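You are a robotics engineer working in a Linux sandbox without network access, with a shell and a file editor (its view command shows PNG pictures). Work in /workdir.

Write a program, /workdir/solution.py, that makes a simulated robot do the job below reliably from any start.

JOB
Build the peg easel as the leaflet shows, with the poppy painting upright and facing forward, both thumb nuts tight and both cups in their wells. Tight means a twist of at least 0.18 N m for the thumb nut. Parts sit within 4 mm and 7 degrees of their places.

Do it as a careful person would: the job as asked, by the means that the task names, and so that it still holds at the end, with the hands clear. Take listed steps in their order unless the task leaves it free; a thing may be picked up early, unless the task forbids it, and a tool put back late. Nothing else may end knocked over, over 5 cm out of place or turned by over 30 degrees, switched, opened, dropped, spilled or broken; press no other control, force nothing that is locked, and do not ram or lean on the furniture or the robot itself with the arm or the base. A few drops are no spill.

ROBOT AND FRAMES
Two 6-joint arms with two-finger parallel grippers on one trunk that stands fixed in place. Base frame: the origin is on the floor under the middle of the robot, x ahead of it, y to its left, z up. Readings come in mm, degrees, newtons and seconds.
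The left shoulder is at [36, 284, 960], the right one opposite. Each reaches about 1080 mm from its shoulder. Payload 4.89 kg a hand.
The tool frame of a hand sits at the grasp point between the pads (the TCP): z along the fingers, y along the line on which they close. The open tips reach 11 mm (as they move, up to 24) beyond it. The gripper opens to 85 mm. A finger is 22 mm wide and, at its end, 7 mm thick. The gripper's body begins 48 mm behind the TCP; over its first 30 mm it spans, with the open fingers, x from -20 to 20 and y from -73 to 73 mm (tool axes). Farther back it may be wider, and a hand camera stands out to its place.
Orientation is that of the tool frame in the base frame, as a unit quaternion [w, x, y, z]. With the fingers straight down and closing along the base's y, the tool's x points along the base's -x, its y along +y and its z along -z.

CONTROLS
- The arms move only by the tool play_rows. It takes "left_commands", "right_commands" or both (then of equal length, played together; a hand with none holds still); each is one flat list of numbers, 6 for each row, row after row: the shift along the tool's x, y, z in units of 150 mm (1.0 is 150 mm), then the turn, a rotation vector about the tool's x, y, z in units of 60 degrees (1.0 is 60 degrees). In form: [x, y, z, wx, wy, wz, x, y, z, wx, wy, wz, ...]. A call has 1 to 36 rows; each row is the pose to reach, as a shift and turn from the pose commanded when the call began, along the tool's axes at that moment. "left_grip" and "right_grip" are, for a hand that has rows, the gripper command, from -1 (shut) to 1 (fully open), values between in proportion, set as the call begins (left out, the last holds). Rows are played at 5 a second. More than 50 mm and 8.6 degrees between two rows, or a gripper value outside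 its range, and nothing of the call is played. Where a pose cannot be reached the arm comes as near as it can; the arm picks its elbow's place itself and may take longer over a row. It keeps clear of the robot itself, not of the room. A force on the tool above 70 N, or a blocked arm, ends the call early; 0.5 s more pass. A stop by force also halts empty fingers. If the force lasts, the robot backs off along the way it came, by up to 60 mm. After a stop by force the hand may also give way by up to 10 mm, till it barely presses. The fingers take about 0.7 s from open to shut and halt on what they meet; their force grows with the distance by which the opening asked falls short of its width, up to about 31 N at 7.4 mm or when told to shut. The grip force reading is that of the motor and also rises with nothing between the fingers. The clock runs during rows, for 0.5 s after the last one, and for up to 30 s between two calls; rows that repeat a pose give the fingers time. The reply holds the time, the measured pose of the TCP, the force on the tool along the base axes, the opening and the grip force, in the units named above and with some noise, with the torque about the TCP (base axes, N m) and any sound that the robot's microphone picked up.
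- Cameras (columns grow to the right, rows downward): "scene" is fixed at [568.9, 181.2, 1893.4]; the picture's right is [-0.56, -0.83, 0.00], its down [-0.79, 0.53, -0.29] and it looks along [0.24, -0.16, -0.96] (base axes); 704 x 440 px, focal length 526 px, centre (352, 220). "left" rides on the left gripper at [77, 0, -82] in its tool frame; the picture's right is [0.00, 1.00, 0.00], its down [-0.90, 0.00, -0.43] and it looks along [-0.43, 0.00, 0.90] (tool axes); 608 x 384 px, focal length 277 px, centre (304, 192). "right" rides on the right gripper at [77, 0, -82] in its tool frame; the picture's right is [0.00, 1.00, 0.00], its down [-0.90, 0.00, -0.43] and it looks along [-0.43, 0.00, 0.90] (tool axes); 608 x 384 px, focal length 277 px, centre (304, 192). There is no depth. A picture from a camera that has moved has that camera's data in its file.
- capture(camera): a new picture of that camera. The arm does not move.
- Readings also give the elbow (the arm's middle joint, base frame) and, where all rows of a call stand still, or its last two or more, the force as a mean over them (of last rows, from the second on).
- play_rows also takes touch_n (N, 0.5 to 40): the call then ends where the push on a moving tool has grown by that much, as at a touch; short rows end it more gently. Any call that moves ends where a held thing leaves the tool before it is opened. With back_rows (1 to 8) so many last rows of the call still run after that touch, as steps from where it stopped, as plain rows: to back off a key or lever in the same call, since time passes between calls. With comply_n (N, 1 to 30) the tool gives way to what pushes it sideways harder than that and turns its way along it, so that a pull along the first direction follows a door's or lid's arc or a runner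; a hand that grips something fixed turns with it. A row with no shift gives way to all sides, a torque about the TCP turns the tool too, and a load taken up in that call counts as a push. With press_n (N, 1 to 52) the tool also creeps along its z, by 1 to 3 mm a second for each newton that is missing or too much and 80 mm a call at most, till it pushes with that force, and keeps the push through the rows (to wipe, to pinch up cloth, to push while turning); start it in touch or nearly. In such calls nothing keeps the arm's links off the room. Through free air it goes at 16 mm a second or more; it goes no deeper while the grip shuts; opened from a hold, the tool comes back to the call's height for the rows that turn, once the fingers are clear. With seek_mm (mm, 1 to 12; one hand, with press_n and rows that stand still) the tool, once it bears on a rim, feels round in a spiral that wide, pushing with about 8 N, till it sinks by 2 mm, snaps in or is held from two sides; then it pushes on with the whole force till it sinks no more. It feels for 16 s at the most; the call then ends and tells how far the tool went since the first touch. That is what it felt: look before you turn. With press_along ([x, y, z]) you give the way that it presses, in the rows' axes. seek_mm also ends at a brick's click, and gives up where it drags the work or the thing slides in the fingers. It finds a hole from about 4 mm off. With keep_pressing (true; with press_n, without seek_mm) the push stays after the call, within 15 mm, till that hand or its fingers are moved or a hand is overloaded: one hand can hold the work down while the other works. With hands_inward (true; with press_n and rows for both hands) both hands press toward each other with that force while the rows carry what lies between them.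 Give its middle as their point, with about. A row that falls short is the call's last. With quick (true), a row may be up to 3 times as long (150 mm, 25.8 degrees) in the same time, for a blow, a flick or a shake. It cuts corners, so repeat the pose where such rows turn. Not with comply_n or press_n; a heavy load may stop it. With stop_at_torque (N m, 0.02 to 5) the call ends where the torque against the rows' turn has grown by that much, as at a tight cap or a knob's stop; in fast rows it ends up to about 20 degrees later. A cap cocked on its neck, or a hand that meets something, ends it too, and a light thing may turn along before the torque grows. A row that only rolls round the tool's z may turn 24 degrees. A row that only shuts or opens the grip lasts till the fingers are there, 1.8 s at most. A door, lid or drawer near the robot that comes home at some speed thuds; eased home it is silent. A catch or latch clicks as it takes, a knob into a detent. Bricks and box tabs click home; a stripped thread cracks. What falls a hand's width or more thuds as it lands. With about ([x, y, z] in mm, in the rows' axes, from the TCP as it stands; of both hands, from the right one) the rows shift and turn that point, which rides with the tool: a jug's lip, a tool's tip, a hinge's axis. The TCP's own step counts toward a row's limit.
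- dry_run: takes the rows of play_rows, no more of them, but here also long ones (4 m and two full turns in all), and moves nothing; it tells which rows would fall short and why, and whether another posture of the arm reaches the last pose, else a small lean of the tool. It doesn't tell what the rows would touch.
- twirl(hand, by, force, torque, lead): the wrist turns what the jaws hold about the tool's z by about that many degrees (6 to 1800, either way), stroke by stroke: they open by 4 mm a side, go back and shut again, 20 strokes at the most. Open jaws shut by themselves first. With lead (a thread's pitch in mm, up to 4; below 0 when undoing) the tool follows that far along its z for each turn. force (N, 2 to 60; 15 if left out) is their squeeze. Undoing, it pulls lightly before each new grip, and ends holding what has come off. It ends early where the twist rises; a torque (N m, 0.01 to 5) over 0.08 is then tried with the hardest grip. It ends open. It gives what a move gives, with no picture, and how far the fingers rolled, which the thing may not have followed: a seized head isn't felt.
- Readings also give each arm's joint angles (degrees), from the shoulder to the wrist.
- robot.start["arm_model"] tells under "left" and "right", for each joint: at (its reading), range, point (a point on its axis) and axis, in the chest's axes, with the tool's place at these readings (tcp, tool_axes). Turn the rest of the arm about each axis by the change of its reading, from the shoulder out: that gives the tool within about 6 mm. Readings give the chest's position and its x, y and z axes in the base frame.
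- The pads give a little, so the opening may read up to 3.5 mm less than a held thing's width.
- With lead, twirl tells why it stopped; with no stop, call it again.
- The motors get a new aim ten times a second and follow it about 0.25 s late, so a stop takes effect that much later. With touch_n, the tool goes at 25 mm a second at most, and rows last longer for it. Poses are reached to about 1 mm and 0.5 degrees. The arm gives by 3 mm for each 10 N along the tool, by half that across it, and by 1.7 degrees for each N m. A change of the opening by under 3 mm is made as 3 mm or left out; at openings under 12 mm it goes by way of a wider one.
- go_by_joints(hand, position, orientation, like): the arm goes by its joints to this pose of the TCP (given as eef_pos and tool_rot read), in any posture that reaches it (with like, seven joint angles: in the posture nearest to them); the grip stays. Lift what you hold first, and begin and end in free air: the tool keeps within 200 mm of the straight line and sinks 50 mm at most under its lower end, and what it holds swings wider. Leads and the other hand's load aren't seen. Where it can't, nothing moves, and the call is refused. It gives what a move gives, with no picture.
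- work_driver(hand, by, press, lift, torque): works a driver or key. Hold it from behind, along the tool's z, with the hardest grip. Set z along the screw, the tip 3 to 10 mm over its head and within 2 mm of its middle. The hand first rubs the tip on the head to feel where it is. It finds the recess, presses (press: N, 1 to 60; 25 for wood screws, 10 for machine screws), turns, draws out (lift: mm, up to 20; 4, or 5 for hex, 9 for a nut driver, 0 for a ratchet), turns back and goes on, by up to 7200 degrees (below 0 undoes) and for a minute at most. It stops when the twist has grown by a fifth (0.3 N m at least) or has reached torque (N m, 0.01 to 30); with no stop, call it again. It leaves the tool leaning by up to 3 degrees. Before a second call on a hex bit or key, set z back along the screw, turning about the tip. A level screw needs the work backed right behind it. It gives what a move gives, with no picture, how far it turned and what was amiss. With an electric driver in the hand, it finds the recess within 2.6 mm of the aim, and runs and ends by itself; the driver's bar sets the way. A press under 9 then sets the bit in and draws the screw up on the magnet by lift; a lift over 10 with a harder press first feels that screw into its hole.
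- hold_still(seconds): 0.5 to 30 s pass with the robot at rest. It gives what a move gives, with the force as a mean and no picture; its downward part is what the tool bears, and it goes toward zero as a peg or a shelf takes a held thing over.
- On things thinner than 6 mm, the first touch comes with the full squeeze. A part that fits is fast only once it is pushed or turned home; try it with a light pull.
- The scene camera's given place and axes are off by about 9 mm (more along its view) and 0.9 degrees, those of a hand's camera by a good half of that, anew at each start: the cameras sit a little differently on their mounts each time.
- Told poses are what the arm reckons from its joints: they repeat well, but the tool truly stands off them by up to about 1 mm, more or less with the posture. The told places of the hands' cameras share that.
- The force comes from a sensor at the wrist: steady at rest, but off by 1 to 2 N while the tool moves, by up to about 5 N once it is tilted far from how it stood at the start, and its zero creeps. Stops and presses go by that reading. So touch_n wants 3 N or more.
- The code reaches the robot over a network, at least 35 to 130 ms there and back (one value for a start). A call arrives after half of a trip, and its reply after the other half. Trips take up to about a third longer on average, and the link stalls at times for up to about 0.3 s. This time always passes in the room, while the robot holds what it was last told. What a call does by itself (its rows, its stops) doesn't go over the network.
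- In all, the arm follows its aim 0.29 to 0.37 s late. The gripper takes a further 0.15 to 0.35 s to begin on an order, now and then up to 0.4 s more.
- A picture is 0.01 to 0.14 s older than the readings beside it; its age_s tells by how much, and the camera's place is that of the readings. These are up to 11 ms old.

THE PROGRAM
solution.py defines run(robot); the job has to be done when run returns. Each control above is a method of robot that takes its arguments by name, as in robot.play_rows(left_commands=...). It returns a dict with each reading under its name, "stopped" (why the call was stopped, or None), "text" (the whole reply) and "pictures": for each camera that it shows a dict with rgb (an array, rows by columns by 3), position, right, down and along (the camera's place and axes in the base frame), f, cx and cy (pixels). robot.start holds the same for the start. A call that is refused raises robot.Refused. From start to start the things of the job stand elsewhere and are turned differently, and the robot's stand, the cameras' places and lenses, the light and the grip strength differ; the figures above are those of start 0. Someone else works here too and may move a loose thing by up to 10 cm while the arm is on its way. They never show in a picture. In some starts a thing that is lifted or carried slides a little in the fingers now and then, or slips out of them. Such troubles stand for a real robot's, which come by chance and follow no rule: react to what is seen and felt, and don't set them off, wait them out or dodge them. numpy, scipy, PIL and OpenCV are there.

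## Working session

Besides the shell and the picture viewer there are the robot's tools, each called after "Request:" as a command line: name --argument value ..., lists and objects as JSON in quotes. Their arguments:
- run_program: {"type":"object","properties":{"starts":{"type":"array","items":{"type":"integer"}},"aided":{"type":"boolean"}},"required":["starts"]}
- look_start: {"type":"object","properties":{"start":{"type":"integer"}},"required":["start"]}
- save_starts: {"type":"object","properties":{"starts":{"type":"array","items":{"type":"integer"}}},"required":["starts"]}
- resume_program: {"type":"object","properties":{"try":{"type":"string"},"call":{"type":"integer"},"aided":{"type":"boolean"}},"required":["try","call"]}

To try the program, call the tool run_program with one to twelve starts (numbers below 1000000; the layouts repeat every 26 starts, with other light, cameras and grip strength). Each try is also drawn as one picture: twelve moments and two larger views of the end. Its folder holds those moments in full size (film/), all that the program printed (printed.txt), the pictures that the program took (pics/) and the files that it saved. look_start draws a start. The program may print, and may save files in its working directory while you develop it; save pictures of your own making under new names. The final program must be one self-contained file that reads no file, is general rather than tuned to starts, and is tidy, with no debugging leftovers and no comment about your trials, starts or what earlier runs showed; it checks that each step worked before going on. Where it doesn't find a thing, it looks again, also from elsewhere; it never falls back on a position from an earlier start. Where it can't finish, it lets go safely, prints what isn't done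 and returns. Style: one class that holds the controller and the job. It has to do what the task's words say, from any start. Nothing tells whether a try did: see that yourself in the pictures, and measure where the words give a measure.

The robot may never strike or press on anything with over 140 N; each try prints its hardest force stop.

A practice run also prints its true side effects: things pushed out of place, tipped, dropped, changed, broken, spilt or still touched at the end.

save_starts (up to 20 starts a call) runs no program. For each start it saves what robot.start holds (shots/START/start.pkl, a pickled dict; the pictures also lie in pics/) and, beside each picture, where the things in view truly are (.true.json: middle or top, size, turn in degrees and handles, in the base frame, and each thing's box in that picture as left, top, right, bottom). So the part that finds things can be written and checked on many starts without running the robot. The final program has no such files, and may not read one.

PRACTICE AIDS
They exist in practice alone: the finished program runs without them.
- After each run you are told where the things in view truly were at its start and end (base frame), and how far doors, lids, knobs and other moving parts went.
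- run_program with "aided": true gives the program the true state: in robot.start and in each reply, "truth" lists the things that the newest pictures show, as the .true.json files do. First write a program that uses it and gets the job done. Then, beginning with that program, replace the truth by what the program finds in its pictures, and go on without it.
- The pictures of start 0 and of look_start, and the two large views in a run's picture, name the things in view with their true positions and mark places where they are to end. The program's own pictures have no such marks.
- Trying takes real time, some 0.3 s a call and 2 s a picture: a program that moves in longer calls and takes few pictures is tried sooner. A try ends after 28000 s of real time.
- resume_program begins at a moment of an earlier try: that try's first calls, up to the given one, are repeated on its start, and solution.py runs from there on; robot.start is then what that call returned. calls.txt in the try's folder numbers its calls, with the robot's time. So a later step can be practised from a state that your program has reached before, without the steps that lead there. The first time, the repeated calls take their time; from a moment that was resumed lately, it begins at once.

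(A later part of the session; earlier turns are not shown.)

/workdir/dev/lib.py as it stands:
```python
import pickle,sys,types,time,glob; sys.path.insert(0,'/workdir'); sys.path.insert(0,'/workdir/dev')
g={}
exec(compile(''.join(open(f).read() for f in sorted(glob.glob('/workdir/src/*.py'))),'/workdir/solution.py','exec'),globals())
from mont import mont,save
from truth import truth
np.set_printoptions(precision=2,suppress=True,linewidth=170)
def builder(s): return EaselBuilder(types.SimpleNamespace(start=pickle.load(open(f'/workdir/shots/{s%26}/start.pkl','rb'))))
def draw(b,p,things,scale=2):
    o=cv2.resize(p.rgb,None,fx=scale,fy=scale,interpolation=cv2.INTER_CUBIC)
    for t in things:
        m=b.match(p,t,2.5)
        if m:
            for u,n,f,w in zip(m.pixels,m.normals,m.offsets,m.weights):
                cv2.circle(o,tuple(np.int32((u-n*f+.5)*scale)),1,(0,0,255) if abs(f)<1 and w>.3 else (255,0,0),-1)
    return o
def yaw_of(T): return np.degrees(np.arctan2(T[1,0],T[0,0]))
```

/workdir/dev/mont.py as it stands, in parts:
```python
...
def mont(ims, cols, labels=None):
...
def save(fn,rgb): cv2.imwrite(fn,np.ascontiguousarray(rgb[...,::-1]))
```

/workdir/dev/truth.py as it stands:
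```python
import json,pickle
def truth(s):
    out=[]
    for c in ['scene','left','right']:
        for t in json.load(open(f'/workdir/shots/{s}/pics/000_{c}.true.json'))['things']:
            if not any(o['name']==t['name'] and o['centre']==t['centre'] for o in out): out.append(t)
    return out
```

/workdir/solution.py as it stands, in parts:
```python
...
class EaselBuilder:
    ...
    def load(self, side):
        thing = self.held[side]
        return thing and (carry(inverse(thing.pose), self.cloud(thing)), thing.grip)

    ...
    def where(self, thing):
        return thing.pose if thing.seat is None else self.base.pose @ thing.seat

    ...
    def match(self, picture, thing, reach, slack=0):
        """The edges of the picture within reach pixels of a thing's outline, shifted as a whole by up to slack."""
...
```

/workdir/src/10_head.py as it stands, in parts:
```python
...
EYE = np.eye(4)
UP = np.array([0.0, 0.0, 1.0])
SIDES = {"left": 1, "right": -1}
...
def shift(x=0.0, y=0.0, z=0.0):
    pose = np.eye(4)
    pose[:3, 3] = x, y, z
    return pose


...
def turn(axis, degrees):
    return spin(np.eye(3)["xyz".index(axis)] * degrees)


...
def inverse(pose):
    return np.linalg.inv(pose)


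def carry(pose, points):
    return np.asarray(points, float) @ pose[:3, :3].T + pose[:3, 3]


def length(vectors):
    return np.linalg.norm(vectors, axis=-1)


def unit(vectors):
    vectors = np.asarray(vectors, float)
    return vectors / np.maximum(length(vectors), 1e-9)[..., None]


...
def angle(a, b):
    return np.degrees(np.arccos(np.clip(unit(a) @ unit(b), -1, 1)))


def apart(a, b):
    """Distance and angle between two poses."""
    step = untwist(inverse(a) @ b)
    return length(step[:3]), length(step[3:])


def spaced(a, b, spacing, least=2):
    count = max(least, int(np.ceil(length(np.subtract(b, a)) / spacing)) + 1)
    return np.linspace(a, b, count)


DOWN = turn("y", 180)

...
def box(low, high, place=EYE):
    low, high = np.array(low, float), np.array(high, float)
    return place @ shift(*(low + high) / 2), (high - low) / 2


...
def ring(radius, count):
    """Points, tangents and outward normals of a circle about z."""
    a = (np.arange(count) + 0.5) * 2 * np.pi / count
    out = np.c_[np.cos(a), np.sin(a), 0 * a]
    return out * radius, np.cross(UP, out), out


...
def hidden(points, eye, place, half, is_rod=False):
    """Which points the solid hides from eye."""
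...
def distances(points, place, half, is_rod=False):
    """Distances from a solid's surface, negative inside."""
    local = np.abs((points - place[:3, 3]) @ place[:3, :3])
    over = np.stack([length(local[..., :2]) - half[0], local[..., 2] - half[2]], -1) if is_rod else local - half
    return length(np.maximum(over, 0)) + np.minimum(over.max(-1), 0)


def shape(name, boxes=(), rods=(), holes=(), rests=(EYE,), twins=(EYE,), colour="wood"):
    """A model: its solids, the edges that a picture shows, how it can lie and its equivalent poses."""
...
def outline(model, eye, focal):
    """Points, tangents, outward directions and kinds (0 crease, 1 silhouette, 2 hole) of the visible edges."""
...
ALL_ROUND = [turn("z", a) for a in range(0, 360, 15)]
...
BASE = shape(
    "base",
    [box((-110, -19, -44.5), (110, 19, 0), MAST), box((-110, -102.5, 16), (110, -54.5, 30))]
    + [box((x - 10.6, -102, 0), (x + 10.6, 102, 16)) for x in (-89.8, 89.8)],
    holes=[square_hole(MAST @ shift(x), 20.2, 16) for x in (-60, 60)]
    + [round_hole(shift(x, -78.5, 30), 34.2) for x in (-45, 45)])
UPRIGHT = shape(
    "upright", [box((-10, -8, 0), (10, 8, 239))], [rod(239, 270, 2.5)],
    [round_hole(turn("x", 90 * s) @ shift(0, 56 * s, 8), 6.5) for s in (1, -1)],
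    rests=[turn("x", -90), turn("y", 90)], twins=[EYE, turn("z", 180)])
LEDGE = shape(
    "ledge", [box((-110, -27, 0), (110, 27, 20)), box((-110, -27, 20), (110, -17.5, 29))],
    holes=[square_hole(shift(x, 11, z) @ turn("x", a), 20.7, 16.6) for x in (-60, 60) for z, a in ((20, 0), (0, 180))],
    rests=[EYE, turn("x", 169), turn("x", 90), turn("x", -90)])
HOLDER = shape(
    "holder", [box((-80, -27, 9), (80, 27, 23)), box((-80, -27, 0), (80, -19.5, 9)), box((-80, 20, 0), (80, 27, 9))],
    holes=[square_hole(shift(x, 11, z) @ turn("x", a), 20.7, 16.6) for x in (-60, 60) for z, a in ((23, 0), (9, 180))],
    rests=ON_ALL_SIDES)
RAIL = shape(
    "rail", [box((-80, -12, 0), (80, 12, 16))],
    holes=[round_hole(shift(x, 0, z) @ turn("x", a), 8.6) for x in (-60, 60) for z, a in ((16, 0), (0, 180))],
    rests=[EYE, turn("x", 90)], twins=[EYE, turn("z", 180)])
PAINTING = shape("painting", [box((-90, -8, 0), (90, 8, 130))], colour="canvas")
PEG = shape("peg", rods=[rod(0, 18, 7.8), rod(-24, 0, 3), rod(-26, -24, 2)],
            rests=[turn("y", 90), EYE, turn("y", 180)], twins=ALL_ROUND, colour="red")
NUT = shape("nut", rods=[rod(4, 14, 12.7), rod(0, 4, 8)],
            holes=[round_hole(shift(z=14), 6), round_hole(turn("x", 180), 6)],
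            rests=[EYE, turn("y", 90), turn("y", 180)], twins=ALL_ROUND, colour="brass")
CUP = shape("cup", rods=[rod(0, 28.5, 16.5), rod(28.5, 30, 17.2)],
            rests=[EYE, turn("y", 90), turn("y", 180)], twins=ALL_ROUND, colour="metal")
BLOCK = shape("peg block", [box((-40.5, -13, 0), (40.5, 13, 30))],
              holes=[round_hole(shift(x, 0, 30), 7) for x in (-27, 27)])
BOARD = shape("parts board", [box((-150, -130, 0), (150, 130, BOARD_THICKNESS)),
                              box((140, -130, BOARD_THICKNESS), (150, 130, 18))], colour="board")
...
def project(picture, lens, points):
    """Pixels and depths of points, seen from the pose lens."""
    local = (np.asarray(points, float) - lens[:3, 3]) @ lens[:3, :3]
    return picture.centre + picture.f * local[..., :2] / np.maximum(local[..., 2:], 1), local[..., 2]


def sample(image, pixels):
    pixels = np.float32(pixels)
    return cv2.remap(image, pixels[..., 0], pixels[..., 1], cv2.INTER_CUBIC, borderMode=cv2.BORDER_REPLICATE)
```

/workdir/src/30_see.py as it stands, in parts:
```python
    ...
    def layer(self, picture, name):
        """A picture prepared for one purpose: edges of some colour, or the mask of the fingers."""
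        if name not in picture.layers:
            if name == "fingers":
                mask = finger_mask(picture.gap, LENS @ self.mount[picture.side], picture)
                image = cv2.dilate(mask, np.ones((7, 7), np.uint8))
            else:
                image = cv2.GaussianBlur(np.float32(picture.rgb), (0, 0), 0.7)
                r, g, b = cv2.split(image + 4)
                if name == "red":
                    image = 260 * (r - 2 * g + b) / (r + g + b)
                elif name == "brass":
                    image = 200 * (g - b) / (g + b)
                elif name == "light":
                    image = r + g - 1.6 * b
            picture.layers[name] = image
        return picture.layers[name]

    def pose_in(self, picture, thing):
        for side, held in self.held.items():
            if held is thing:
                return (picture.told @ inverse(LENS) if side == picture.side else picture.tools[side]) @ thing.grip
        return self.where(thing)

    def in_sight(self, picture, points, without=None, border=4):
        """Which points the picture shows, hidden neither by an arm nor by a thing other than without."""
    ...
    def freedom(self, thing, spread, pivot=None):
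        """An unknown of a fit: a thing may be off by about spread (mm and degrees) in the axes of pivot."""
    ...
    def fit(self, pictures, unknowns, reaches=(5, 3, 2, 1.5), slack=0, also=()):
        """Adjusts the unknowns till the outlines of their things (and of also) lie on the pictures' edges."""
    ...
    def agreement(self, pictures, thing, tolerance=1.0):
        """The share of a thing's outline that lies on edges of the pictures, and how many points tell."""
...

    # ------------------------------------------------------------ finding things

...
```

```bash
cd /workdir && ls start0 start0/pics pics shots/0 shots/0/pics runs/007_start1 && python3 -c "
import sys; sys.path.insert(0,'dev')
from truth import truth
import json
for t in truth(0): print(json.dumps(t))
"; cat dev/mont.py
```

```text
pics:

runs/007_start1:
calls.txt
film
film.png
pics
printed.txt
solution.py
survey.pkl

shots/0:
pics
start.pkl

shots/0/pics:
000_left.json
000_left.png
000_left.true.json
000_right.json
000_right.png
000_right.true.json
000_scene.json
000_scene.png
000_scene.true.json

start0:
pics

start0/pics:
000_left.json
000_left.png
000_right.json
000_right.png
000_scene.json
000_scene.png
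{"name": "easel base", "centre": [813.0, -14.0, 770.0], "size": [220.0, 205.0, 59.0], "yaw": 0.0, "tilt": 0, "foot_top_z": [740.0, 799.0], "box": [305, 173, 436, 302]}
{"name": "easel upright", "centre": [863.0, 205.0, 754.0], "size": [20.0, 16.0, 270.0], "yaw": -90.0, "tilt": 90, "foot_top_z": [746.0, 762.0], "box": [239, 224, 309, 329]}
{"name": "easel peg", "centre": [776.0, 379.0, 762.0], "size": [16.0, 16.0, 44.0], "yaw": 1.0, "tilt": 0, "foot_top_z": [740.0, 784.0], "box": [215, 350, 224, 358]}
{"name": "dipper cup", "centre": [703.0, 284.0, 759.0], "size": [35.0, 35.0, 30.0], "yaw": 102.0, "tilt": 21, "foot_top_z": [738.0, 781.0], "box": [271, 349, 288, 369]}
{"name": "easel upright", "centre": [863.0, 149.0, 754.0], "size": [20.0, 16.0, 270.0], "yaw": -90.0, "tilt": 90, "foot_top_z": [746.0, 762.0], "box": [261, 211, 331, 314]}
{"name": "easel peg", "centre": [819.0, 416.0, 748.0], "size": [16.0, 16.0, 44.0], "yaw": 96.0, "tilt": 90, "foot_top_z": [738.0, 758.0], "box": [188, 336, 204, 356]}
{"name": "dipper cup", "centre": [699.0, -348.0, 759.0], "size": [35.0, 35.0, 30.0], "yaw": 149.0, "tilt": 19, "foot_top_z": [737.0, 781.0], "box": [509, 190, 529, 205]}
{"name": "canvas ledge", "centre": [861.0, -203.0, 760.0], "size": [220.0, 54.0, 29.0], "yaw": -1.0, "tilt": 0, "foot_top_z": [746.0, 775.0], "box": [387, 130, 463, 222]}
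{"name": "poppy field painting", "centre": [857.0, -387.0, 811.0], "size": [180.0, 16.0, 130.0], "yaw": 179.0, "tilt": 0, "foot_top_z": [746.0, 876.0], "box": [463, 79, 531, 170]}
{"name": "top canvas holder", "centre": [904.0, -294.0, 757.0], "size": [160.0, 54.0, 23.0], "yaw": -1.0, "tilt": 0, "foot_top_z": [746.0, 769.0], "box": [415, 108, 475, 176]}
{"name": "head rail", "centre": [900.0, 265.0, 754.0], "size": [160.0, 24.0, 16.0], "yaw": 0.0, "tilt": 0, "foot_top_z": [746.0, 762.0], "box": [215, 242, 263, 309]}
{"name": "thumb nut", "centre": [947.0, 404.0, 747.0], "size": [26.0, 26.0, 14.0], "yaw": 102.0, "tilt": 0, "foot_top_z": [740.0, 754.0], "box": [166, 287, 179, 300]}
{"name": "thumb nut", "centre": [882.0, 384.0, 747.0], "size": [26.0, 26.0, 14.0], "yaw": 45.0, "tilt": 3, "foot_top_z": [739.0, 756.0], "box": [189, 307, 202, 320]}
{"name": "upright parts board", "centre": [860.0, 245.0, 758.0], "size": [260.0, 300.0, 36.0], "yaw": -90.0, "tilt": 0, "foot_top_z": [740.0, 776.0], "box": [170, 199, 345, 381]}
{"name": "ledge parts board", "centre": [859.0, -292.0, 753.0], "size": [260.0, 300.0, 26.0], "yaw": -91.0, "tilt": 0, "foot_top_z": [740.0, 766.0], "box": [373, 82, 539, 241]}
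import sys, pickle, numpy as np, cv2
def mont(ims, cols, labels=None):
    h=max(i.shape[0] for i in ims); w=max(i.shape[1] for i in ims)
    rows=(len(ims)+cols-1)//cols
    out=np.zeros((rows*h,cols*w,3),np.uint8)
    for k,i in enumerate(ims):
        r,c=divmod(k,cols)
        out[r*h:r*h+i.shape[0],c*w:c*w+i.shape[1]]=i
        if labels: cv2.putText(out,str(labels[k]),(c*w+4,r*h+18),0,0.6,(255,0,255),2)
    return out
def save(fn,rgb): cv2.imwrite(fn,np.ascontiguousarray(rgb[...,::-1]))
```

View /workdir/start0/pics/000_scene.png

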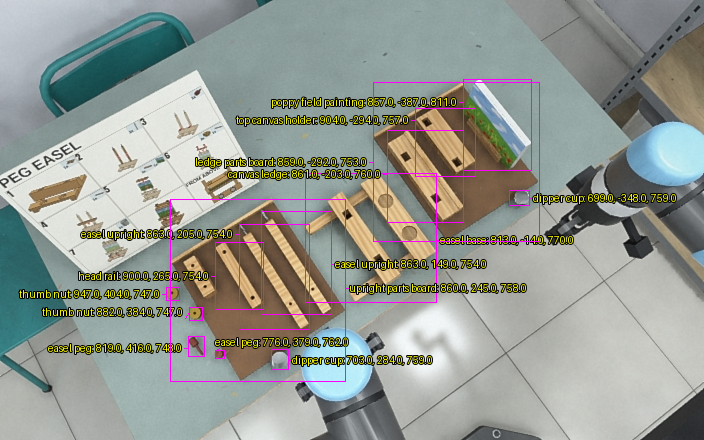

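```bash
cd /workdir && cat > tmp/a.py <<'E'
exec(open('/workdir/dev/lib.py').read())
import solution
P=pickle.load(open('runs/007_start9/survey.pkl','rb'))
save('tmp/m.png',mont([p.rgb for p in P],3,range(12)))
for s in range(26):
    print(s,[(t['name'].split()[-1][:5],[int(c) for c in t['centre']],int(t['yaw']),t['tilt']) for t in truth(s) if t['name'].split()[-1] in('peg','nut','cup')])
E
python3 tmp/a.py
```

```text
0 [('peg', [776, 379, 762], 1, 0), ('cup', [703, 284, 759], 102, 21), ('peg', [819, 416, 748], 96, 90), ('cup', [699, -348, 759], 149, 19), ('nut', [947, 404, 747], 102, 0), ('nut', [882, 384, 747], 45, 3)]
1 [('peg', [651, 220, 749], 39, 92), ('cup', [654, 153, 760], 104, 24), ('peg', [872, 261, 754], -94, 90), ('cup', [658, -351, 760], -83, 24), ('nut', [826, 219, 753], -23, 0), ('nut', [782, 289, 747], 50, 0)]
2 [('peg', [750, 224, 754], -59, 90), ('cup', [679, 160, 761], -126, 0), ('peg', [846, 296, 748], 56, 90), ('cup', [653, -292, 759], -169, 21), ('nut', [902, 291, 747], 155, 0), ('nut', [745, 273, 753], -178, 0)]
3 [('peg', [763, 372, 754], 10, 90), ('cup', [690, 263, 761], 8, 0), ('peg', [749, 292, 754], -66, 90), ('cup', [678, -322, 761], 93, 0), ('nut', [831, 372, 753], 113, 0), ('nut', [717, 353, 753], 19, 0)]
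4 [('peg', [741, 453, 748], 112, 90), ('cup', [702, 326, 759], -77, 21), ('peg', [769, 326, 754], 6, 90), ('cup', [698, -335, 758], -55, 15), ('nut', [840, 411, 753], -64, 0), ('nut', [722, 374, 753], 92, 0)]
5 [('peg', [886, 337, 762], -130, 0), ('cup', [736, 234, 761], 75, 0), ('peg', [658, 239, 749], -51, 92), ('cup', [672, -380, 761], 176, 0), ('nut', [764, 343, 747], 46, 0), ('nut', [694, 314, 753], 165, 0)]
6 [('peg', [659, 354, 749], -79, 93), ('cup', [648, 286, 758], 81, 15), ('peg', [890, 393, 762], 146, 0), ('cup', [709, -340, 761], 134, 0), ('nut', [803, 390, 753], 1, 90), ('nut', [790, 313, 753], -125, 0)]
7 [('peg', [737, 428, 754], -151, 90), ('cup', [766, 382, 761], 77, 0), ('peg', [940, 481, 762], 79, 0), ('cup', [794, -187, 761], -126, 0), ('nut', [735, 480, 751], 173, 49), ('nut', [841, 412, 753], -47, 0)]
8 [('peg', [853, 240, 772], -84, 0), ('cup', [702, 160, 761], -84, 0), ('peg', [802, 224, 754], -97, 90), ('cup', [657, -403, 761], -136, 0), ('nut', [813, 282, 751], 143, 48), ('nut', [754, 266, 753], 178, 0)]
9 [('peg', [896, 334, 762], -146, 0), ('cup', [705, 220, 761], -90, 0), ('peg', [893, 247, 754], -87, 90), ('cup', [683, -320, 761], 179, 0), ('nut', [823, 253, 753], -112, 0), ('nut', [843, 341, 747], -82, 0)]
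10 [('peg', [824, 331, 754], -88, 90), ('cup', [713, 259, 761], -78, 0), ('peg', [883, 391, 762], 128, 0), ('cup', [721, -272, 761], 81, 0), ('nut', [968, 384, 747], -79, 3), ('nut', [760, 382, 750], 139, 30)]
11 [('peg', [870, 305, 754], -79, 90), ('cup', [690, 269, 761], -143, 0), ('peg', [845, 368, 754], -111, 90), ('cup', [692, -294, 761], 56, 0), ('nut', [702, 327, 753], -106, 0), ('nut', [915, 383, 750], -51, 27)]
12 [('peg', [920, 219, 754], -106, 90), ('cup', [815, 162, 761], -87, 0), ('peg', [780, 203, 754], 103, 90), ('cup', [784, -401, 761], 95, 0), ('nut', [797, 261, 753], 3, 0), ('nut', [927, 279, 750], 69, 42)]
13 [('peg', [732, 390, 754], -36, 90), ('cup', [649, 430, 759], 38, 16), ('peg', [710, 473, 754], -17, 90), ('cup', [661, -168, 761], -178, 0), ('nut', [820, 429, 753], -176, 0), ('nut', [858, 491, 747], 138, 0)]
14 [('peg', [751, 393, 762], -162, 0), ('cup', [779, 271, 761], 105, 0), ('peg', [797, 391, 762], -82, 0), ('cup', [799, -326, 761], -92, 0), ('nut', [905, 385, 747], 151, 3), ('nut', [968, 380, 751], 90, 50)]
15 [('peg', [761, 366, 748], 89, 90), ('cup', [653, 212, 759], 34, 21), ('peg', [877, 283, 762], -165, 0), ('cup', [668, -422, 759], -154, 18), ('nut', [797, 283, 747], -31, 4), ('nut', [712, 294, 747], 57, 0)]
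16 [('peg', [764, 290, 762], -35, 0), ('cup', [805, 170, 761], -90, 0), ('peg', [889, 287, 762], 15, 0), ('cup', [765, -309, 759], 117, 21), ('nut', [809, 222, 753], -52, 0), ('nut', [952, 293, 747], -143, 0)]
17 [('peg', [686, 268, 754], -18, 90), ('cup', [705, 220, 761], -90, 0), ('peg', [771, 278, 754], -131, 90), ('cup', [685, -361, 761], -54, 0), ('nut', [679, 339, 747], -85, 0), ('nut', [865, 340, 747], -43, 0)]
18 [('peg', [771, 232, 754], 118, 90), ('cup', [764, 165, 761], 94, 0), ('peg', [926, 210, 754], 174, 90), ('cup', [802, -384, 761], -114, 0), ('nut', [787, 290, 747], 28, 0), ('nut', [850, 237, 753], 79, 0)]
19 [('peg', [719, 312, 754], 68, 90), ('cup', [701, 252, 759], -58, 18), ('peg', [950, 374, 754], -13, 90), ('cup', [704, -225, 758], 159, 15), ('nut', [873, 308, 753], -81, 0), ('nut', [754, 383, 747], 119, 4)]
20 [('peg', [775, 439, 762], 178, 0), ('cup', [695, 327, 761], -64, 0), ('peg', [843, 362, 754], 33, 90), ('cup', [650, -325, 759], 133, 17), ('nut', [728, 432, 750], -176, 30), ('nut', [915, 455, 747], 34, 0)]
21 [('peg', [976, 414, 754], -107, 90), ('cup', [705, 341, 758], 23, 15), ('peg', [855, 419, 754], 80, 90), ('cup', [704, -317, 759], -32, 18), ('nut', [917, 354, 753], -80, 0), ('nut', [778, 357, 753], 108, 0)]
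22 [('peg', [779, 334, 762], 174, 0), ('cup', [652, 260, 759], 14, 20), ('peg', [905, 249, 756], -172, 96), ('cup', [661, -366, 761], 100, 0), ('nut', [800, 264, 753], -52, 0), ('nut', [854, 344, 747], 162, 0)]
23 [('peg', [797, 482, 762], -36, 0), ('cup', [676, 370, 761], -21, 0), ('peg', [737, 486, 762], 52, 0), ('cup', [652, -298, 759], 146, 20), ('nut', [889, 397, 753], -51, 0), ('nut', [809, 392, 753], 8, 0)]
24 [('peg', [732, 317, 754], 84, 90), ('cup', [755, 270, 761], -90, 0), ('peg', [851, 301, 754], -122, 90), ('cup', [746, -327, 761], -73, 0), ('nut', [906, 381, 750], 111, 45), ('nut', [798, 390, 747], 82, 0)]
25 [('peg', [843, 303, 754], 38, 90), ('cup', [705, 270, 761], -90, 0), ('peg', [752, 304, 754], -22, 90), ('cup', [721, -333, 761], -97, 0), ('nut', [713, 395, 747], -164, 0), ('nut', [655, 321, 751], -98, 48)]
```

View /workdir/tmp/m.png

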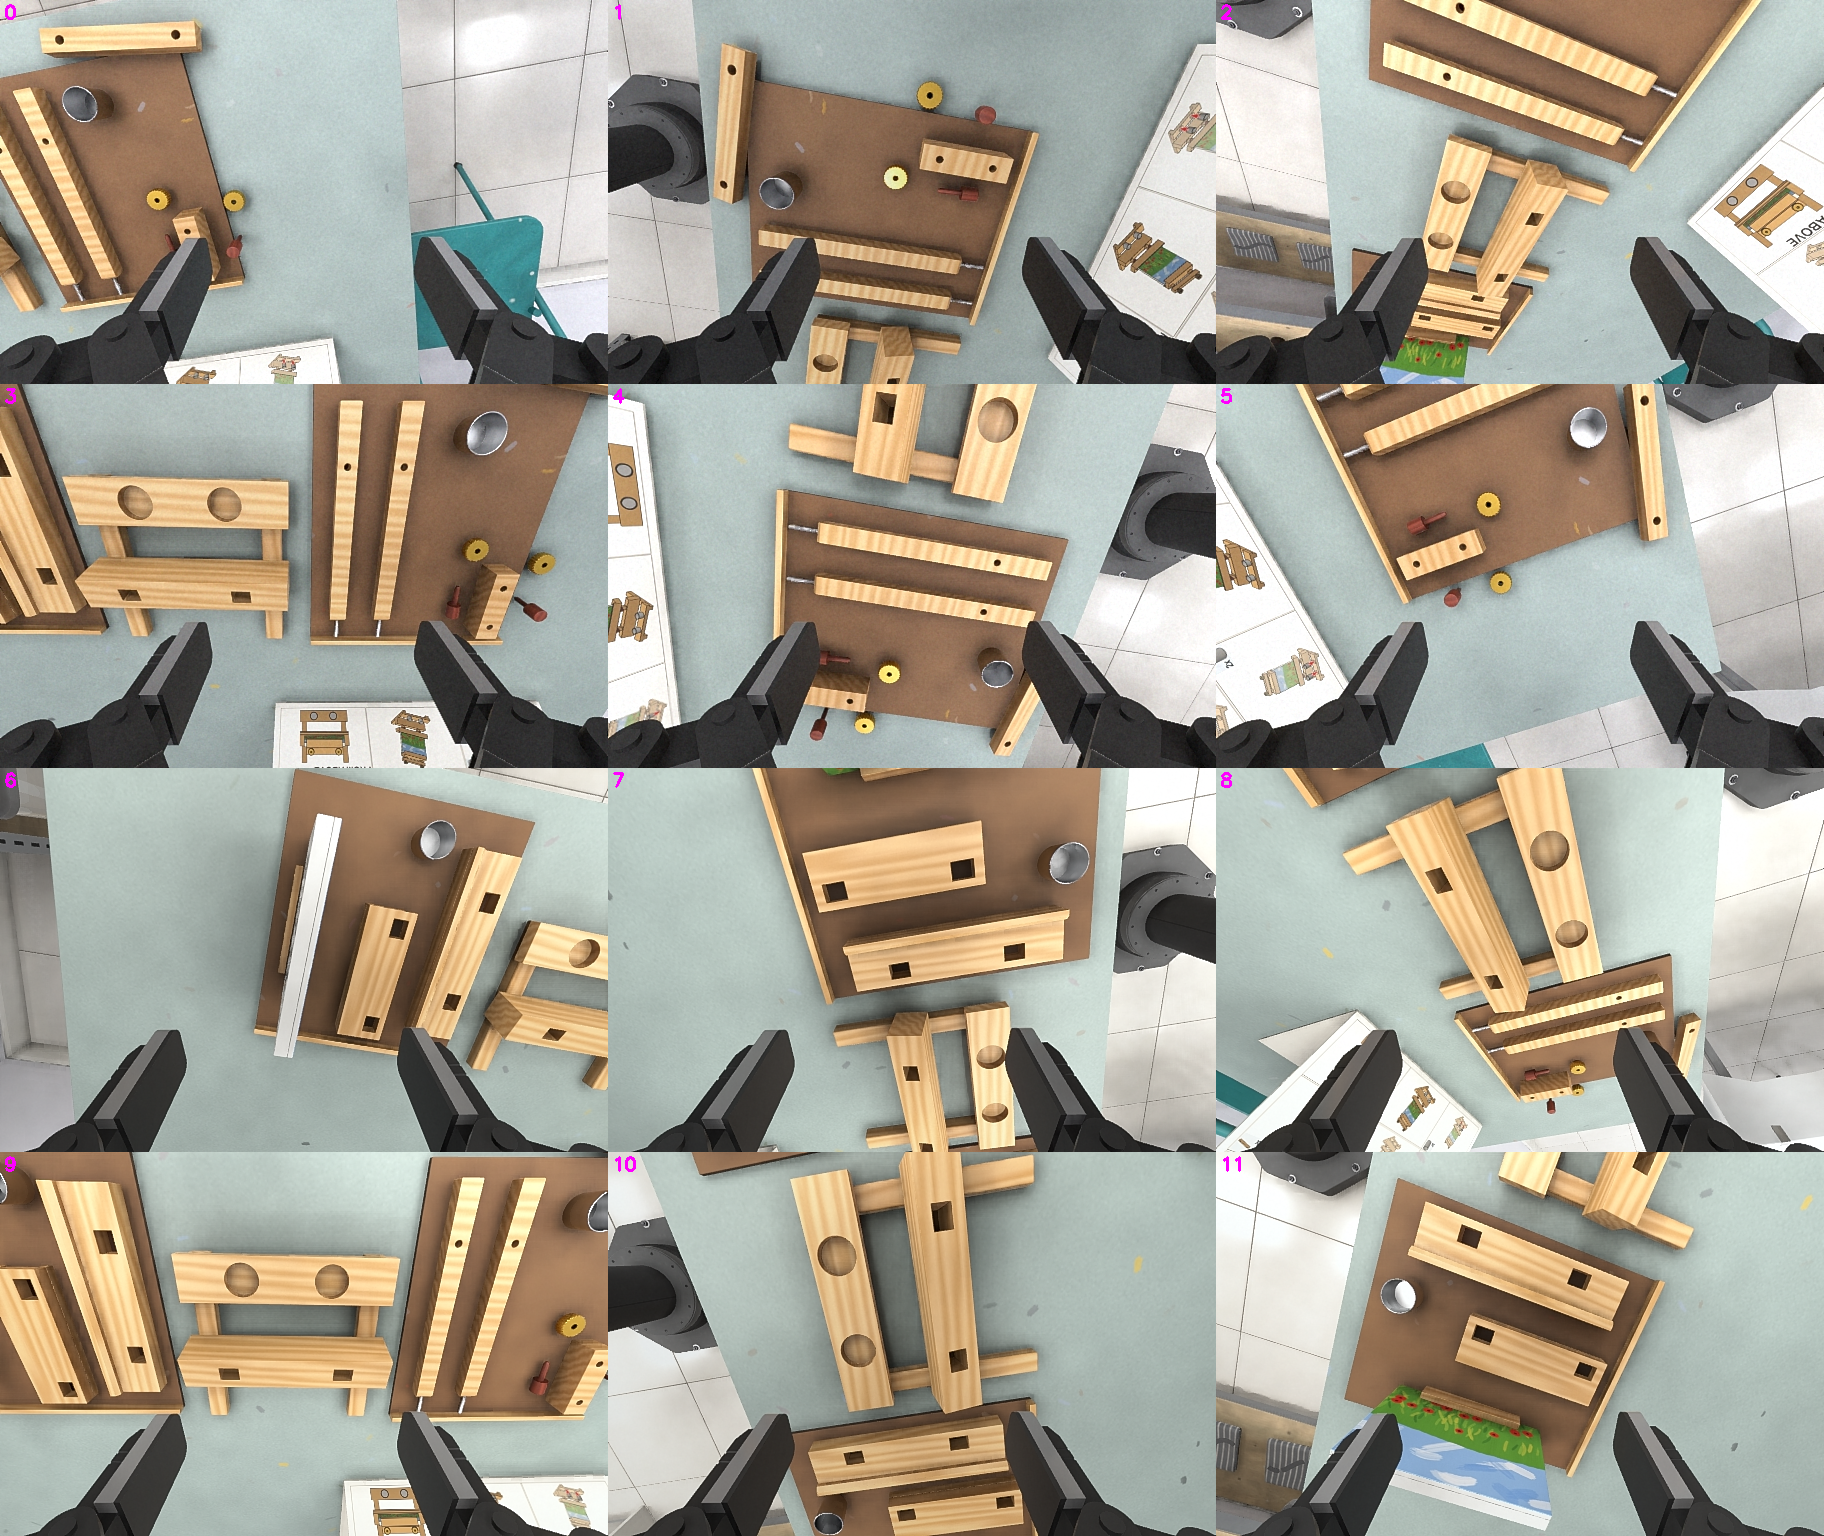

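```bash
cd /workdir && python3 - <<'E'
import re
s=open('src/30_see.py').read()
i=s.index('    # ------------------------------------------------------------ finding things')
s=s[:i]
s=s.replace('''                elif name == "light":
                    image = r + g - 1.6 * b
''','''                elif name in ("wood", "board"):
                    image = r + g - 1.6 * b
                elif name in ("metal", "canvas"):
                    image = b
''')
open('src/30_see.py','w').write(s)
h=open('src/10_head.py').read()
h=h.replace('''            rests=[EYE, turn("y", 90), turn("y", 180)], twins=ALL_ROUND, colour="brass")''','''            rests=[EYE, turn("y", 40), turn("y", 90), turn("y", 180)], twins=ALL_ROUND, colour="brass")''')
h=h.replace('''BOARD = shape(''','''RACK = shape("rack", [box((-60, y - 6, 0), (60, y + 6, 20)) for y in (-15, 15)])
BOARD = shape(''')
open('src/10_head.py','w').write(h)
E
cat > src/40_find.py <<'E'
    # ------------------------------------------------------------ finding things

    def new_thing(self, model, pose):
        return Record(model=model, pose=pose, grip=None, seat=None)

    def all_of(self, model):
        return [thing for thing in self.things if thing.model is model]

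    def forget(self, thing):
        self.things = [t for t in self.things if t is not thing]

    def from_above(self, picture, name, grid, height):
        """A layer of a picture as seen from straight above at this height, and how well it is seen."""
        lens = self.lens(picture)
        points = np.dstack([*grid, np.full(grid[0].shape, height)])
        pixels, depth = project(picture, lens, points)
        size = np.array(picture.rgb.shape[1::-1])
        u, v = np.int32(np.clip(pixels, 0, size - 1)).transpose(2, 0, 1)
        known = (depth > 30) & ((pixels > 2) & (pixels < size - 3)).all(-1) & (self.layer(picture, "fingers")[v, u] == 0)
        weight = known * np.clip((lens[2, 3] - height) / length(points - lens[:3, 3]) - 0.45, 0, 0.4)
        return sample(cv2.GaussianBlur(self.layer(picture, name), (0, 0), 0.8), pixels), np.float32(weight)

    def grid(self, window, cell):
        (x0, y0), (x1, y1) = window
        return np.meshgrid(np.arange(x0, x1, cell), np.arange(y0, y1, cell), indexing="ij")

    def slopes_from_above(self, pictures, colour, grid, height):
        """The mean direction of the edges at a height; doubled angles for colours of no fixed contrast."""
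        total, weights = 0, 0.15
        for picture in pictures:
            image, weight = self.from_above(picture, colour, grid, height)
            slope = np.gradient(cv2.GaussianBlur(image, (0, 0), 0.7))
            slope = slope[0] + 1j * slope[1]
            slope /= np.abs(slope) + 10
            total = total + (slope ** 2 if colour in ("metal", "canvas") else -slope) * weight
            weights = weights + weight
        return np.complex64(total / weights)

    def guesses(self, model, rest, pictures, window, count):
        """Poses at which a model's outline from above suits the pictures."""
        cell = 2.0 if model.round else 3.0
        pad = int(model.radius / cell) + 3
        grid = self.grid(np.array(window) + [[-pad * cell], [pad * cell]], cell)
        points, _, out, kinds = outline(model, carry(inverse(rest), [0, 0, 9000]), 1e5)
        points, out = carry(rest, points), unit(out @ rest[:3, :3].T * [1, 1, 0])
        keep = (kinds > 0) & (length(out) > 0.5) & (points[:, 2] > 3)
        keep &= (kinds == 2) | (np.arange(len(kinds)) % 2 == 0) | model.round
        spots, normals = (a[keep, 0] + 1j * a[keep, 1] for a in (points, out))
        floor = self.table.height + (0 if model is BASE or model is BOARD else 4)
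        levels = floor + 8 * np.round(points[keep, 2] / 8 + 0.01)
        slopes = {level: self.slopes_from_above(pictures, model.colour, grid, level) for level in set(levels)}
        rows, columns = np.array(grid[0].shape) - 2 * pad
        power = 2 if model.colour in ("metal", "canvas") else 1
        found = []
        for yaw in range(0, 360, 3 if not model.round else 360 if abs(rest[2, 2]) > 0.99 else 15):
            rotation = np.exp(1j * np.radians(yaw))
            score = np.zeros((rows, columns), np.complex64)
            for spot, normal, level in zip(spots * rotation / cell, (normals * rotation) ** -power, levels):
                i, j = round(spot.real) + pad, round(spot.imag) + pad
                score += slopes[level][i:i + rows, j:j + columns] * np.complex64(normal)
            score = np.ascontiguousarray(score.real)
            cells = np.argwhere(score >= cv2.dilate(score, np.ones((7, 7), np.uint8)))
            for i, j in cells[np.argsort(-score[tuple(cells.T)])[:4 * count]]:
                found.append((score[i, j], grid[0][i + pad, j + pad], grid[1][i + pad, j + pad], yaw))
        chosen = []
        for _, x, y, yaw in sorted(found, reverse=True)[:60 * count]:
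            pose = shift(x, y, floor) @ turn("z", yaw) @ rest
            same = [c for c in chosen if length(carry(c, model.middle) - carry(pose, model.middle)) < 15]
            if len(chosen) < count and len(same) < 3 and all(apart(pose, c)[1] > 50 for c in same):
                if not self.crowded(self.new_thing(model, pose)):
                    chosen.append(pose)
        return chosen

    def crowded(self, thing):
        """Whether a thing would lie inside another one."""
        points = carry(thing.pose, 0.8 * thing.model.cloud + 0.2 * thing.model.middle)
        others = [t for t in self.things if t is not thing and (t.model is BOARD) == (thing.model is BOARD)]
        depth = np.min([distances(points, self.where(t) @ place, half, is_rod)
                        for t in others for place, half, is_rod in t.model.solids] + [np.ones(len(points))], axis=0)
        return (depth < 0).mean() > 0.3 or depth.min() < -6

    def colours_at(self, pictures, thing, points):
        """The colours of those points of a thing that the pictures show."""
        colours = [np.zeros((0, 3))]
        for picture in pictures:
            pose, lens = self.pose_in(picture, thing), self.lens(picture)
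            world = carry(pose, points)
            seen = self.in_sight(picture, world, thing)
            seen &= ~np.any([hidden(points, carry(inverse(pose), lens[:3, 3]), *s) for s in thing.model.solids], axis=0)
            if seen.any():
                colours.append(sample(self.layer(picture, "colours"), project(picture, lens, world[None, seen])[0])[0])
        return np.vstack(colours)

    def likeness(self, pictures, thing):
        """How well the pictures bear out a thing's pose, from 0 to 1, by its edges and its colours."""
        model = thing.model
        share = self.agreement(pictures, thing)[0]
        if model is PAINTING:
            meadow, sky = ([[x, -8, z] for x in range(-75, 76, 15) for z in zs] for zs in ((25, 35), (90, 110)))
            meadow, sky = (self.colours_at(pictures, thing, np.array(p, float)) @ w
                           for p, w in ((meadow, [0, 1, -1.35]), (sky, [-1.04, 0, 1])))
            return share * (1 + (np.r_[meadow, sky] > 0).sum()) / (1 + len(meadow) + len(sky))
        if model.round:
            place, half = model.rods[0]
            skin = [ring(half[0] * r, 8)[0] + z * half[2] * UP for r, z in ((0.6, 1), (0.6, -1), (1, 0))]
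            r, g, b = self.colours_at(pictures, thing, carry(place, np.vstack(skin[:1] if model is CUP else skin))).T + 4
            right = {"red": r - 2 * g + b > 0.14 * (r + g + b), "brass": (g > 1.45 * b) & (r > 0.9 * g),
                     "metal": r < 1.3 * b}[model.colour]
            return share * min((right.sum() + 0.5) / (0.6 * len(r) + 1), 1)
        return share

    def settle(self, pictures, thing, rough=False):
        """Fits the pose of a thing that rests somewhere, and tells its likeness."""
        lean = 20 if thing.model.round else 0.05 if thing.model is BASE or thing.model is BOARD else 3
        rise = 0.5 if thing.model is BASE or thing.model is BOARD else 4
        self.fit(pictures, [self.freedom(thing, [6, 6, rise, lean, lean, max(lean, 4)])],
                 (5, 4, 3, 2, 1.5) if rough else (3, 2, 1.5), slack=5 if rough else 0)
        return self.likeness(pictures, thing)

    def search(self, model, pictures, window, rests, count=5):
        """Candidates for things of a model, with their likeness, the best first."""
        found = []
        for rest in rests:
            for pose in self.guesses(model, rest, pictures, window, count):
                thing = self.new_thing(model, pose)
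                found.append((self.settle(pictures, thing, rough=True), thing))
        lowest = [carry(thing.pose, model.cloud)[:, 2].min() - self.table.height for _, thing in found]
        return sorted((f for f, low in zip(found, lowest) if low > -4), key=lambda f: -f[0])
E
cat > tmp/a.py <<'E'
exec(open('/workdir/dev/lib.py').read())
import solution
NAMES={'base':'easel base','upright':'easel upright','ledge':'canvas ledge','holder':'top canvas holder','rail':'head rail','painting':'poppy field painting','peg':'easel peg','nut':'thumb nut','cup':'dipper cup'}
def err(s,t):
    c=carry(t.pose,t.model.middle); T=[q for q in truth(s%26) if q['name']==NAMES.get(t.model.name) or (t.model is BOARD and 'board' in q['name'])]
    if not T: return f'{c}'
    q=min(T,key=lambda q:length(c-q['centre']))
    return f"{c-q['centre']} yaw {yaw_of(t.pose):.1f}/{q['yaw']} tilt {angle(t.pose[:3,2],UP):.0f}/{q['tilt']}"
for s in map(int,sys.argv[1:]):
    b=builder(s); P=pickle.load(open(f'runs/007_start{s}/survey.pkl','rb'))
    W=((600,-560),(1060,600)); t0=time.time()
    base=b.new_thing(BASE,b.guesses(BASE,BASE.rests[0],P,W,1)[0]); b.base=base
    b.fit(P,[b.freedom(base,[10,10,1,.05,.05,5])]+[b.freedom(k,[5,5,5,.6,.6,.6]) for k in SIDES],(4,4,3,2,1.5,1.5),slack=14)
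    b.things.append(base); print(s,'base',b.likeness(P,base),err(s,base),time.time()-t0)
    for m,n in [(BOARD,2),(LEDGE,1),(HOLDER,1),(PAINTING,1),(UPRIGHT,2),(RAIL,1),(BLOCK,1),(CUP,2),(NUT,2),(PEG,2)]:
        t0=time.time()
        F=b.search(m,P,W,m.rests if m.round else m.rests[:1],3+2*n)
        got=0;rest=[]
        for sc,t in F:
            if b.crowded(t): 
                continue
            if got<n: b.things.append(t); got+=1; print('  ',m.name,round(sc,2),err(s,t))
            else: rest.append(round(float(sc),2))
        print('      others',rest[:3],'all',[round(float(f[0]),2) for f in F[:6]],round(time.time()-t0,1))
    pickle.dump((b.mount,[(t.model.name,t.pose) for t in b.things]),open(f'tmp/w{s}.pkl','wb'))
    save('tmp/m.png',mont([draw(b,p,b.things,1) for p in P],3,range(12)))
E
python3 tmp/a.py 9 6
```

```text
9 base 0.9459242139614795 [-0.6   0.23 -0.97] yaw -91.1/-91.0 tilt 0/0 2.5377705097198486
   parts board 0.84 [-0.34  0.41 -4.93] yaw -0.6/-91.0 tilt 0/0
   parts board 0.78 [-0.66  0.66 -9.47] yaw 0.2/-90.0 tilt 0/0
      others [0.51, 0.31] all [0.84, 0.78, 0.67, 0.61, 0.52, 0.51] 1.6
   ledge 0.93 [-0.23  0.7  -0.09] yaw -0.6/-1.0 tilt 0/0
      others [0.69, 0.57, 0.32] all [0.93, 0.69, 0.57, 0.46, 0.32] 1.2
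   holder 0.97 [-0.15  0.15 -0.29] yaw -0.6/-1.0 tilt 0/0
      others [0.75, 0.33] all [0.97, 0.75, 0.39, 0.34, 0.33] 0.9
   painting 0.89 [-0.52  0.5  -0.62] yaw 179.4/179.0 tilt 0/0
      others [0.54, 0.4] all [0.89, 0.54, 0.53, 0.4, 0.02] 0.6Traceback (most recent call last):
  File "/workdir/tmp/a.py", line 17, in <module>
    F=b.search(m,P,W,m.rests if m.round else m.rests[:1],3+2*n)
  File "/workdir/solution.py", line 898, in search
  File "/workdir/solution.py", line 818, in guesses
    for yaw in range(0, 360, 3):
                            ^^^^
  File "/workdir/solution.py", line 201, in outline
    rows = np.vstack([model.edges] + [rod_edges(place, half, eye) for place, half in model.rods])
                                      ~~~~~~~~~^^^^^^^^^^^^^^^^^^
  File "/workdir/solution.py", line 149, in rod_edges
    for z in spaced(1.5 - height, height - 1.5, 2.5)]
             ~~~~~~^^^^^^^^^^^^^^^^^^^^^^^^^^^^^^^^^
  File "/workdir/solution.py", line 81, in spaced
    count = max(least, int(np.ceil(length(np.subtract(b, a)) / spacing)) + 1)
                                   ~~~~~~^^^^^^^^^^^^^^^^^^^
  File "/workdir/solution.py", line 53, in length
    return np.linalg.norm(vectors, axis=-1)
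           ~~~~~~~~~~~~~~^^^^^^^^^^^^^^^^^^
    return sqrt(add.reduce(s, axis=axis, keepdims=keepdims))
                ~~~~~~~~~~^^^^^^^^^^^^^^^^^^^^^^^^^^^^^^^^^
numpy.exceptions.AxisError: axis -1 is out of bounds for array of dimension 0
```

```bash
cd /workdir && python3 - <<'E'
h=open('src/10_head.py').read()
h=h.replace('''def spaced(a, b, spacing, least=2):
    count = max(least, int(np.ceil(length(np.subtract(b, a)) / spacing)) + 1)
    return np.linspace(a, b, count)


''','')
h=h.replace("for z in spaced(1.5 - height, height - 1.5, 2.5)]","for z in np.linspace(1.5 - height, height - 1.5, int(0.8 * height)) if height > 2.5]")
open('src/10_head.py','w').write(h)
E
sed -i "s#'/workdir/solution.py','exec'#'/workdir/tmp/all.py','exec'#; s#^g={}#open('/workdir/tmp/all.py','w').write(''.join(open(f).read() for f in sorted(glob.glob('/workdir/src/*.py'))))#" dev/lib.py; python3 tmp/a.py 9 6
```

```text
9 base 0.9459242139614795 [-0.6   0.23 -0.97] yaw -91.1/-91.0 tilt 0/0 2.439401388168335
   parts board 0.84 [-0.34  0.41 -4.93] yaw -0.6/-91.0 tilt 0/0
   parts board 0.78 [-0.66  0.66 -9.47] yaw 0.2/-90.0 tilt 0/0
      others [0.51, 0.31] all [0.84, 0.78, 0.67, 0.61, 0.52, 0.51] 1.3
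   ledge 0.93 [-0.23  0.7  -0.09] yaw -0.6/-1.0 tilt 0/0
      others [0.69, 0.57, 0.32] all [0.93, 0.69, 0.57, 0.46, 0.32] 1.0
   holder 0.97 [-0.15  0.15 -0.29] yaw -0.6/-1.0 tilt 0/0
      others [0.75, 0.33] all [0.97, 0.75, 0.39, 0.34, 0.33] 0.9
   painting 0.89 [-0.52  0.5  -0.62] yaw 179.4/179.0 tilt 0/0
      others [0.54, 0.4] all [0.89, 0.54, 0.53, 0.4, 0.02] 0.6
   upright 0.84 [-1.07  0.62 -0.04] yaw -89.7/-90.0 tilt 90/90
   upright 0.83 [-1.14  0.61 -0.1 ] yaw -89.8/-90.0 tilt 90/90
      others [0.57, 0.39] all [0.84, 0.83, 0.59, 0.57, 0.5, 0.39] 1.5
   rail 0.93 [-0.55 -0.07  1.  ] yaw -97.8/82.0 tilt 11/11
      others [] all [0.93, 0.93, 0.34, 0.34, 0.34] 0.8
   peg block 0.84 [889.02 285.8  760.88]
      others [] all [0.84, 0.84, 0.49, 0.46, 0.46] 0.8
   cup 0.44 [ 84.02 205.85  -6.41] yaw 164.7/179.0 tilt 180/0
   cup 0.42 [  63.98 -244.27   -6.16] yaw -175.2/-90.0 tilt 180/0
      others [0.39, 0.35, 0.35] all [0.48, 0.48, 0.44, 0.42, 0.39, 0.36] 4.0
   nut 0.91 [-1.63  0.53  0.77] yaw -46.9/-82.0 tilt 5/0
   nut 0.91 [-0.95  0.61  0.46] yaw -8.3/-112.0 tilt 2/0
      others [0.15, 0.13, 0.12] all [0.91, 0.91, 0.91, 0.91, 0.91, 0.91] 4.5
   peg 0.81 [-1.39  1.09  0.11] yaw 24.6/-146.0 tilt 3/0
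   peg 0.7 [-0.68  0.5   0.43] yaw -86.7/-87.0 tilt 90/90
      others [0.49, 0.23, 0.17] all [0.81, 0.7, 0.49, 0.23, 0.19, 0.17] 4.4
6 base 0.9565251096761686 [ 1.08 -0.24 -0.  ] yaw 86.4/86.0 tilt 0/0 2.51456880569458
   parts board 0.8 [ 0.78 -0.14 -9.29] yaw 0.0/-90.0 tilt 0/0
   parts board 0.77 [ 0.82 -0.16 -4.13] yaw 0.1/-90.0 tilt 0/0
      others [] all [0.8, 0.77, 0.59, 0.53, 0.52, 0.48] 1.4
   ledge 0.91 [0.62 0.11 1.01] yaw 0.1/0.0 tilt 0/0
      others [0.59, 0.54] all [0.91, 0.66, 0.59, 0.54, 0.33] 1.1
   holder 0.94 [0.67 0.25 0.89] yaw 0.0/0.0 tilt 0/0
      others [0.72, 0.31] all [0.94, 0.72, 0.39, 0.31] 0.9
   painting 0.88 [0.68 0.05 0.57] yaw 180.0/180.0 tilt 0/0
      others [0.12] all [0.88, 0.45, 0.12, 0.06, 0.02] 0.7
   upright 0.87 [ 0.38 -0.24  0.63] yaw -89.9/-90.0 tilt 90/90
   upright 0.84 [ 0.5  -0.35  0.68] yaw -89.9/-90.0 tilt 90/90
      others [0.43] all [0.87, 0.84, 0.55, 0.49, 0.48, 0.44] 1.5
   rail 0.93 [ 0.45 -0.37  0.51] yaw -179.9/0.0 tilt 0/0
      others [] all [0.93, 0.93, 0.41, 0.41, 0.41] 0.9
   peg block 0.83 [890.56 334.67 761.51]
      others [] all [0.83, 0.83, 0.44, 0.44, 0.43] 0.7
   cup 0.37 [ 1.1  -0.11  1.44] yaw 4.7/134.0 tilt 2/0
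   cup 0.36 [ 0.8  -0.53  0.65] yaw 173.2/81.0 tilt 170/15
      others [0.3, 0.22, 0.2] all [0.37, 0.36, 0.34, 0.32, 0.31, 0.31] 3.8
   nut 0.89 [ 0.5  -0.61  1.26] yaw 0.8/-125.0 tilt 4/0
   nut 0.46 [-0.14 -0.23  2.93] yaw -146.5/1.0 tilt 93/90
      others [0.2, 0.14, 0.11] all [0.89, 0.88, 0.87, 0.87, 0.56, 0.5] 4.9
   peg 0.53 [-0.1  -1.4   1.65] yaw 41.6/146.0 tilt 3/0
   peg 0.47 [ 1.65 -0.68  1.21] yaw 59.6/-79.0 tilt 93/93
      others [0.28, 0.27, 0.27] all [0.53, 0.47, 0.28, 0.27, 0.27, 0.24] 4.3
```

```bash
cd /workdir && cat >> dev/lib.py <<'E'
NAMES={'base':'easel base','upright':'easel upright','ledge':'canvas ledge','holder':'top canvas holder','rail':'head rail','painting':'poppy field painting','peg':'easel peg','nut':'thumb nut','cup':'dipper cup'}
MODELS={m.name:m for m in (BASE,UPRIGHT,LEDGE,HOLDER,RAIL,PAINTING,PEG,NUT,CUP,BLOCK,BOARD,RACK)}
def err(s,t):
    c=carry(t.pose,t.model.middle); T=[q for q in truth(s%26) if q['name']==NAMES.get(t.model.name) or (t.model is BOARD and 'board' in q['name'])]
    if not T: return f'{c}'
    q=min(T,key=lambda q:length(c-q['centre']))
    return f"{c-q['centre']} yaw {yaw_of(t.pose):.1f}/{q['yaw']} tilt {angle(t.pose[:3,2],UP):.0f}/{q['tilt']}"
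def crop(b,p,t,size=200,dots=True,centre=None,radius=None):
    pose=b.pose_in(p,t); c=carry(pose,t.model.middle) if centre is None else centre
    u,d=project(p,b.lens(p),c); r=(radius or t.model.radius*1.35)*p.f/max(d,1); k=size/(2*r)
    if d<30 or not(0<u[0]<608 and 0<u[1]<384): return None
    M=np.array([[k,0,size/2-k*u[0]],[0,k,size/2-k*u[1]]]); o=cv2.warpAffine(p.rgb,M,(size,size),flags=cv2.INTER_CUBIC)
    m=b.match(p,t,2.5) if dots else None
    if m:
        for q,n,f,w in zip(m.pixels,m.normals,m.offsets,m.weights):
            cv2.circle(o,tuple(np.int32(np.round(M@np.r_[q-n*f,1]))),1,(0,0,255) if abs(f)<1 and w>.3 else (255,0,255),-1)
    return o
def world(s):
    b=builder(s); b.mount,T=pickle.load(open(f'/workdir/tmp/w{s}.pkl','rb')); b.things=[b.new_thing(MODELS[n],p) for n,p in T]; b.base=b.things[0]; return b
E
cat > tmp/b.py <<'E'
exec(open('/workdir/dev/lib.py').read())
import solution
ims=[]
for s in (9,6):
    b=world(s); P=pickle.load(open(f'runs/007_start{s}/survey.pkl','rb'))
    cups=[q for q in truth(s) if 'cup' in q['name']]
    for t,q in zip(b.all_of(CUP),cups): t.pose=shift(*q['centre'])@turn('y',-q['tilt'])@shift(z=-15)
    for t in b.all_of(CUP)+b.all_of(PEG)+b.all_of(NUT)[1:]:
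        c=[crop(b,p,t,180) for p in P if b.match(p,t,2)]; c=[x for x in c if x is not None][:5]
        ims+=c+[np.zeros((180,180,3),np.uint8)]*(5-len(c))
save('tmp/m.png',mont(ims,10))
E
python3 tmp/b.py
```

```text
(no output)
```

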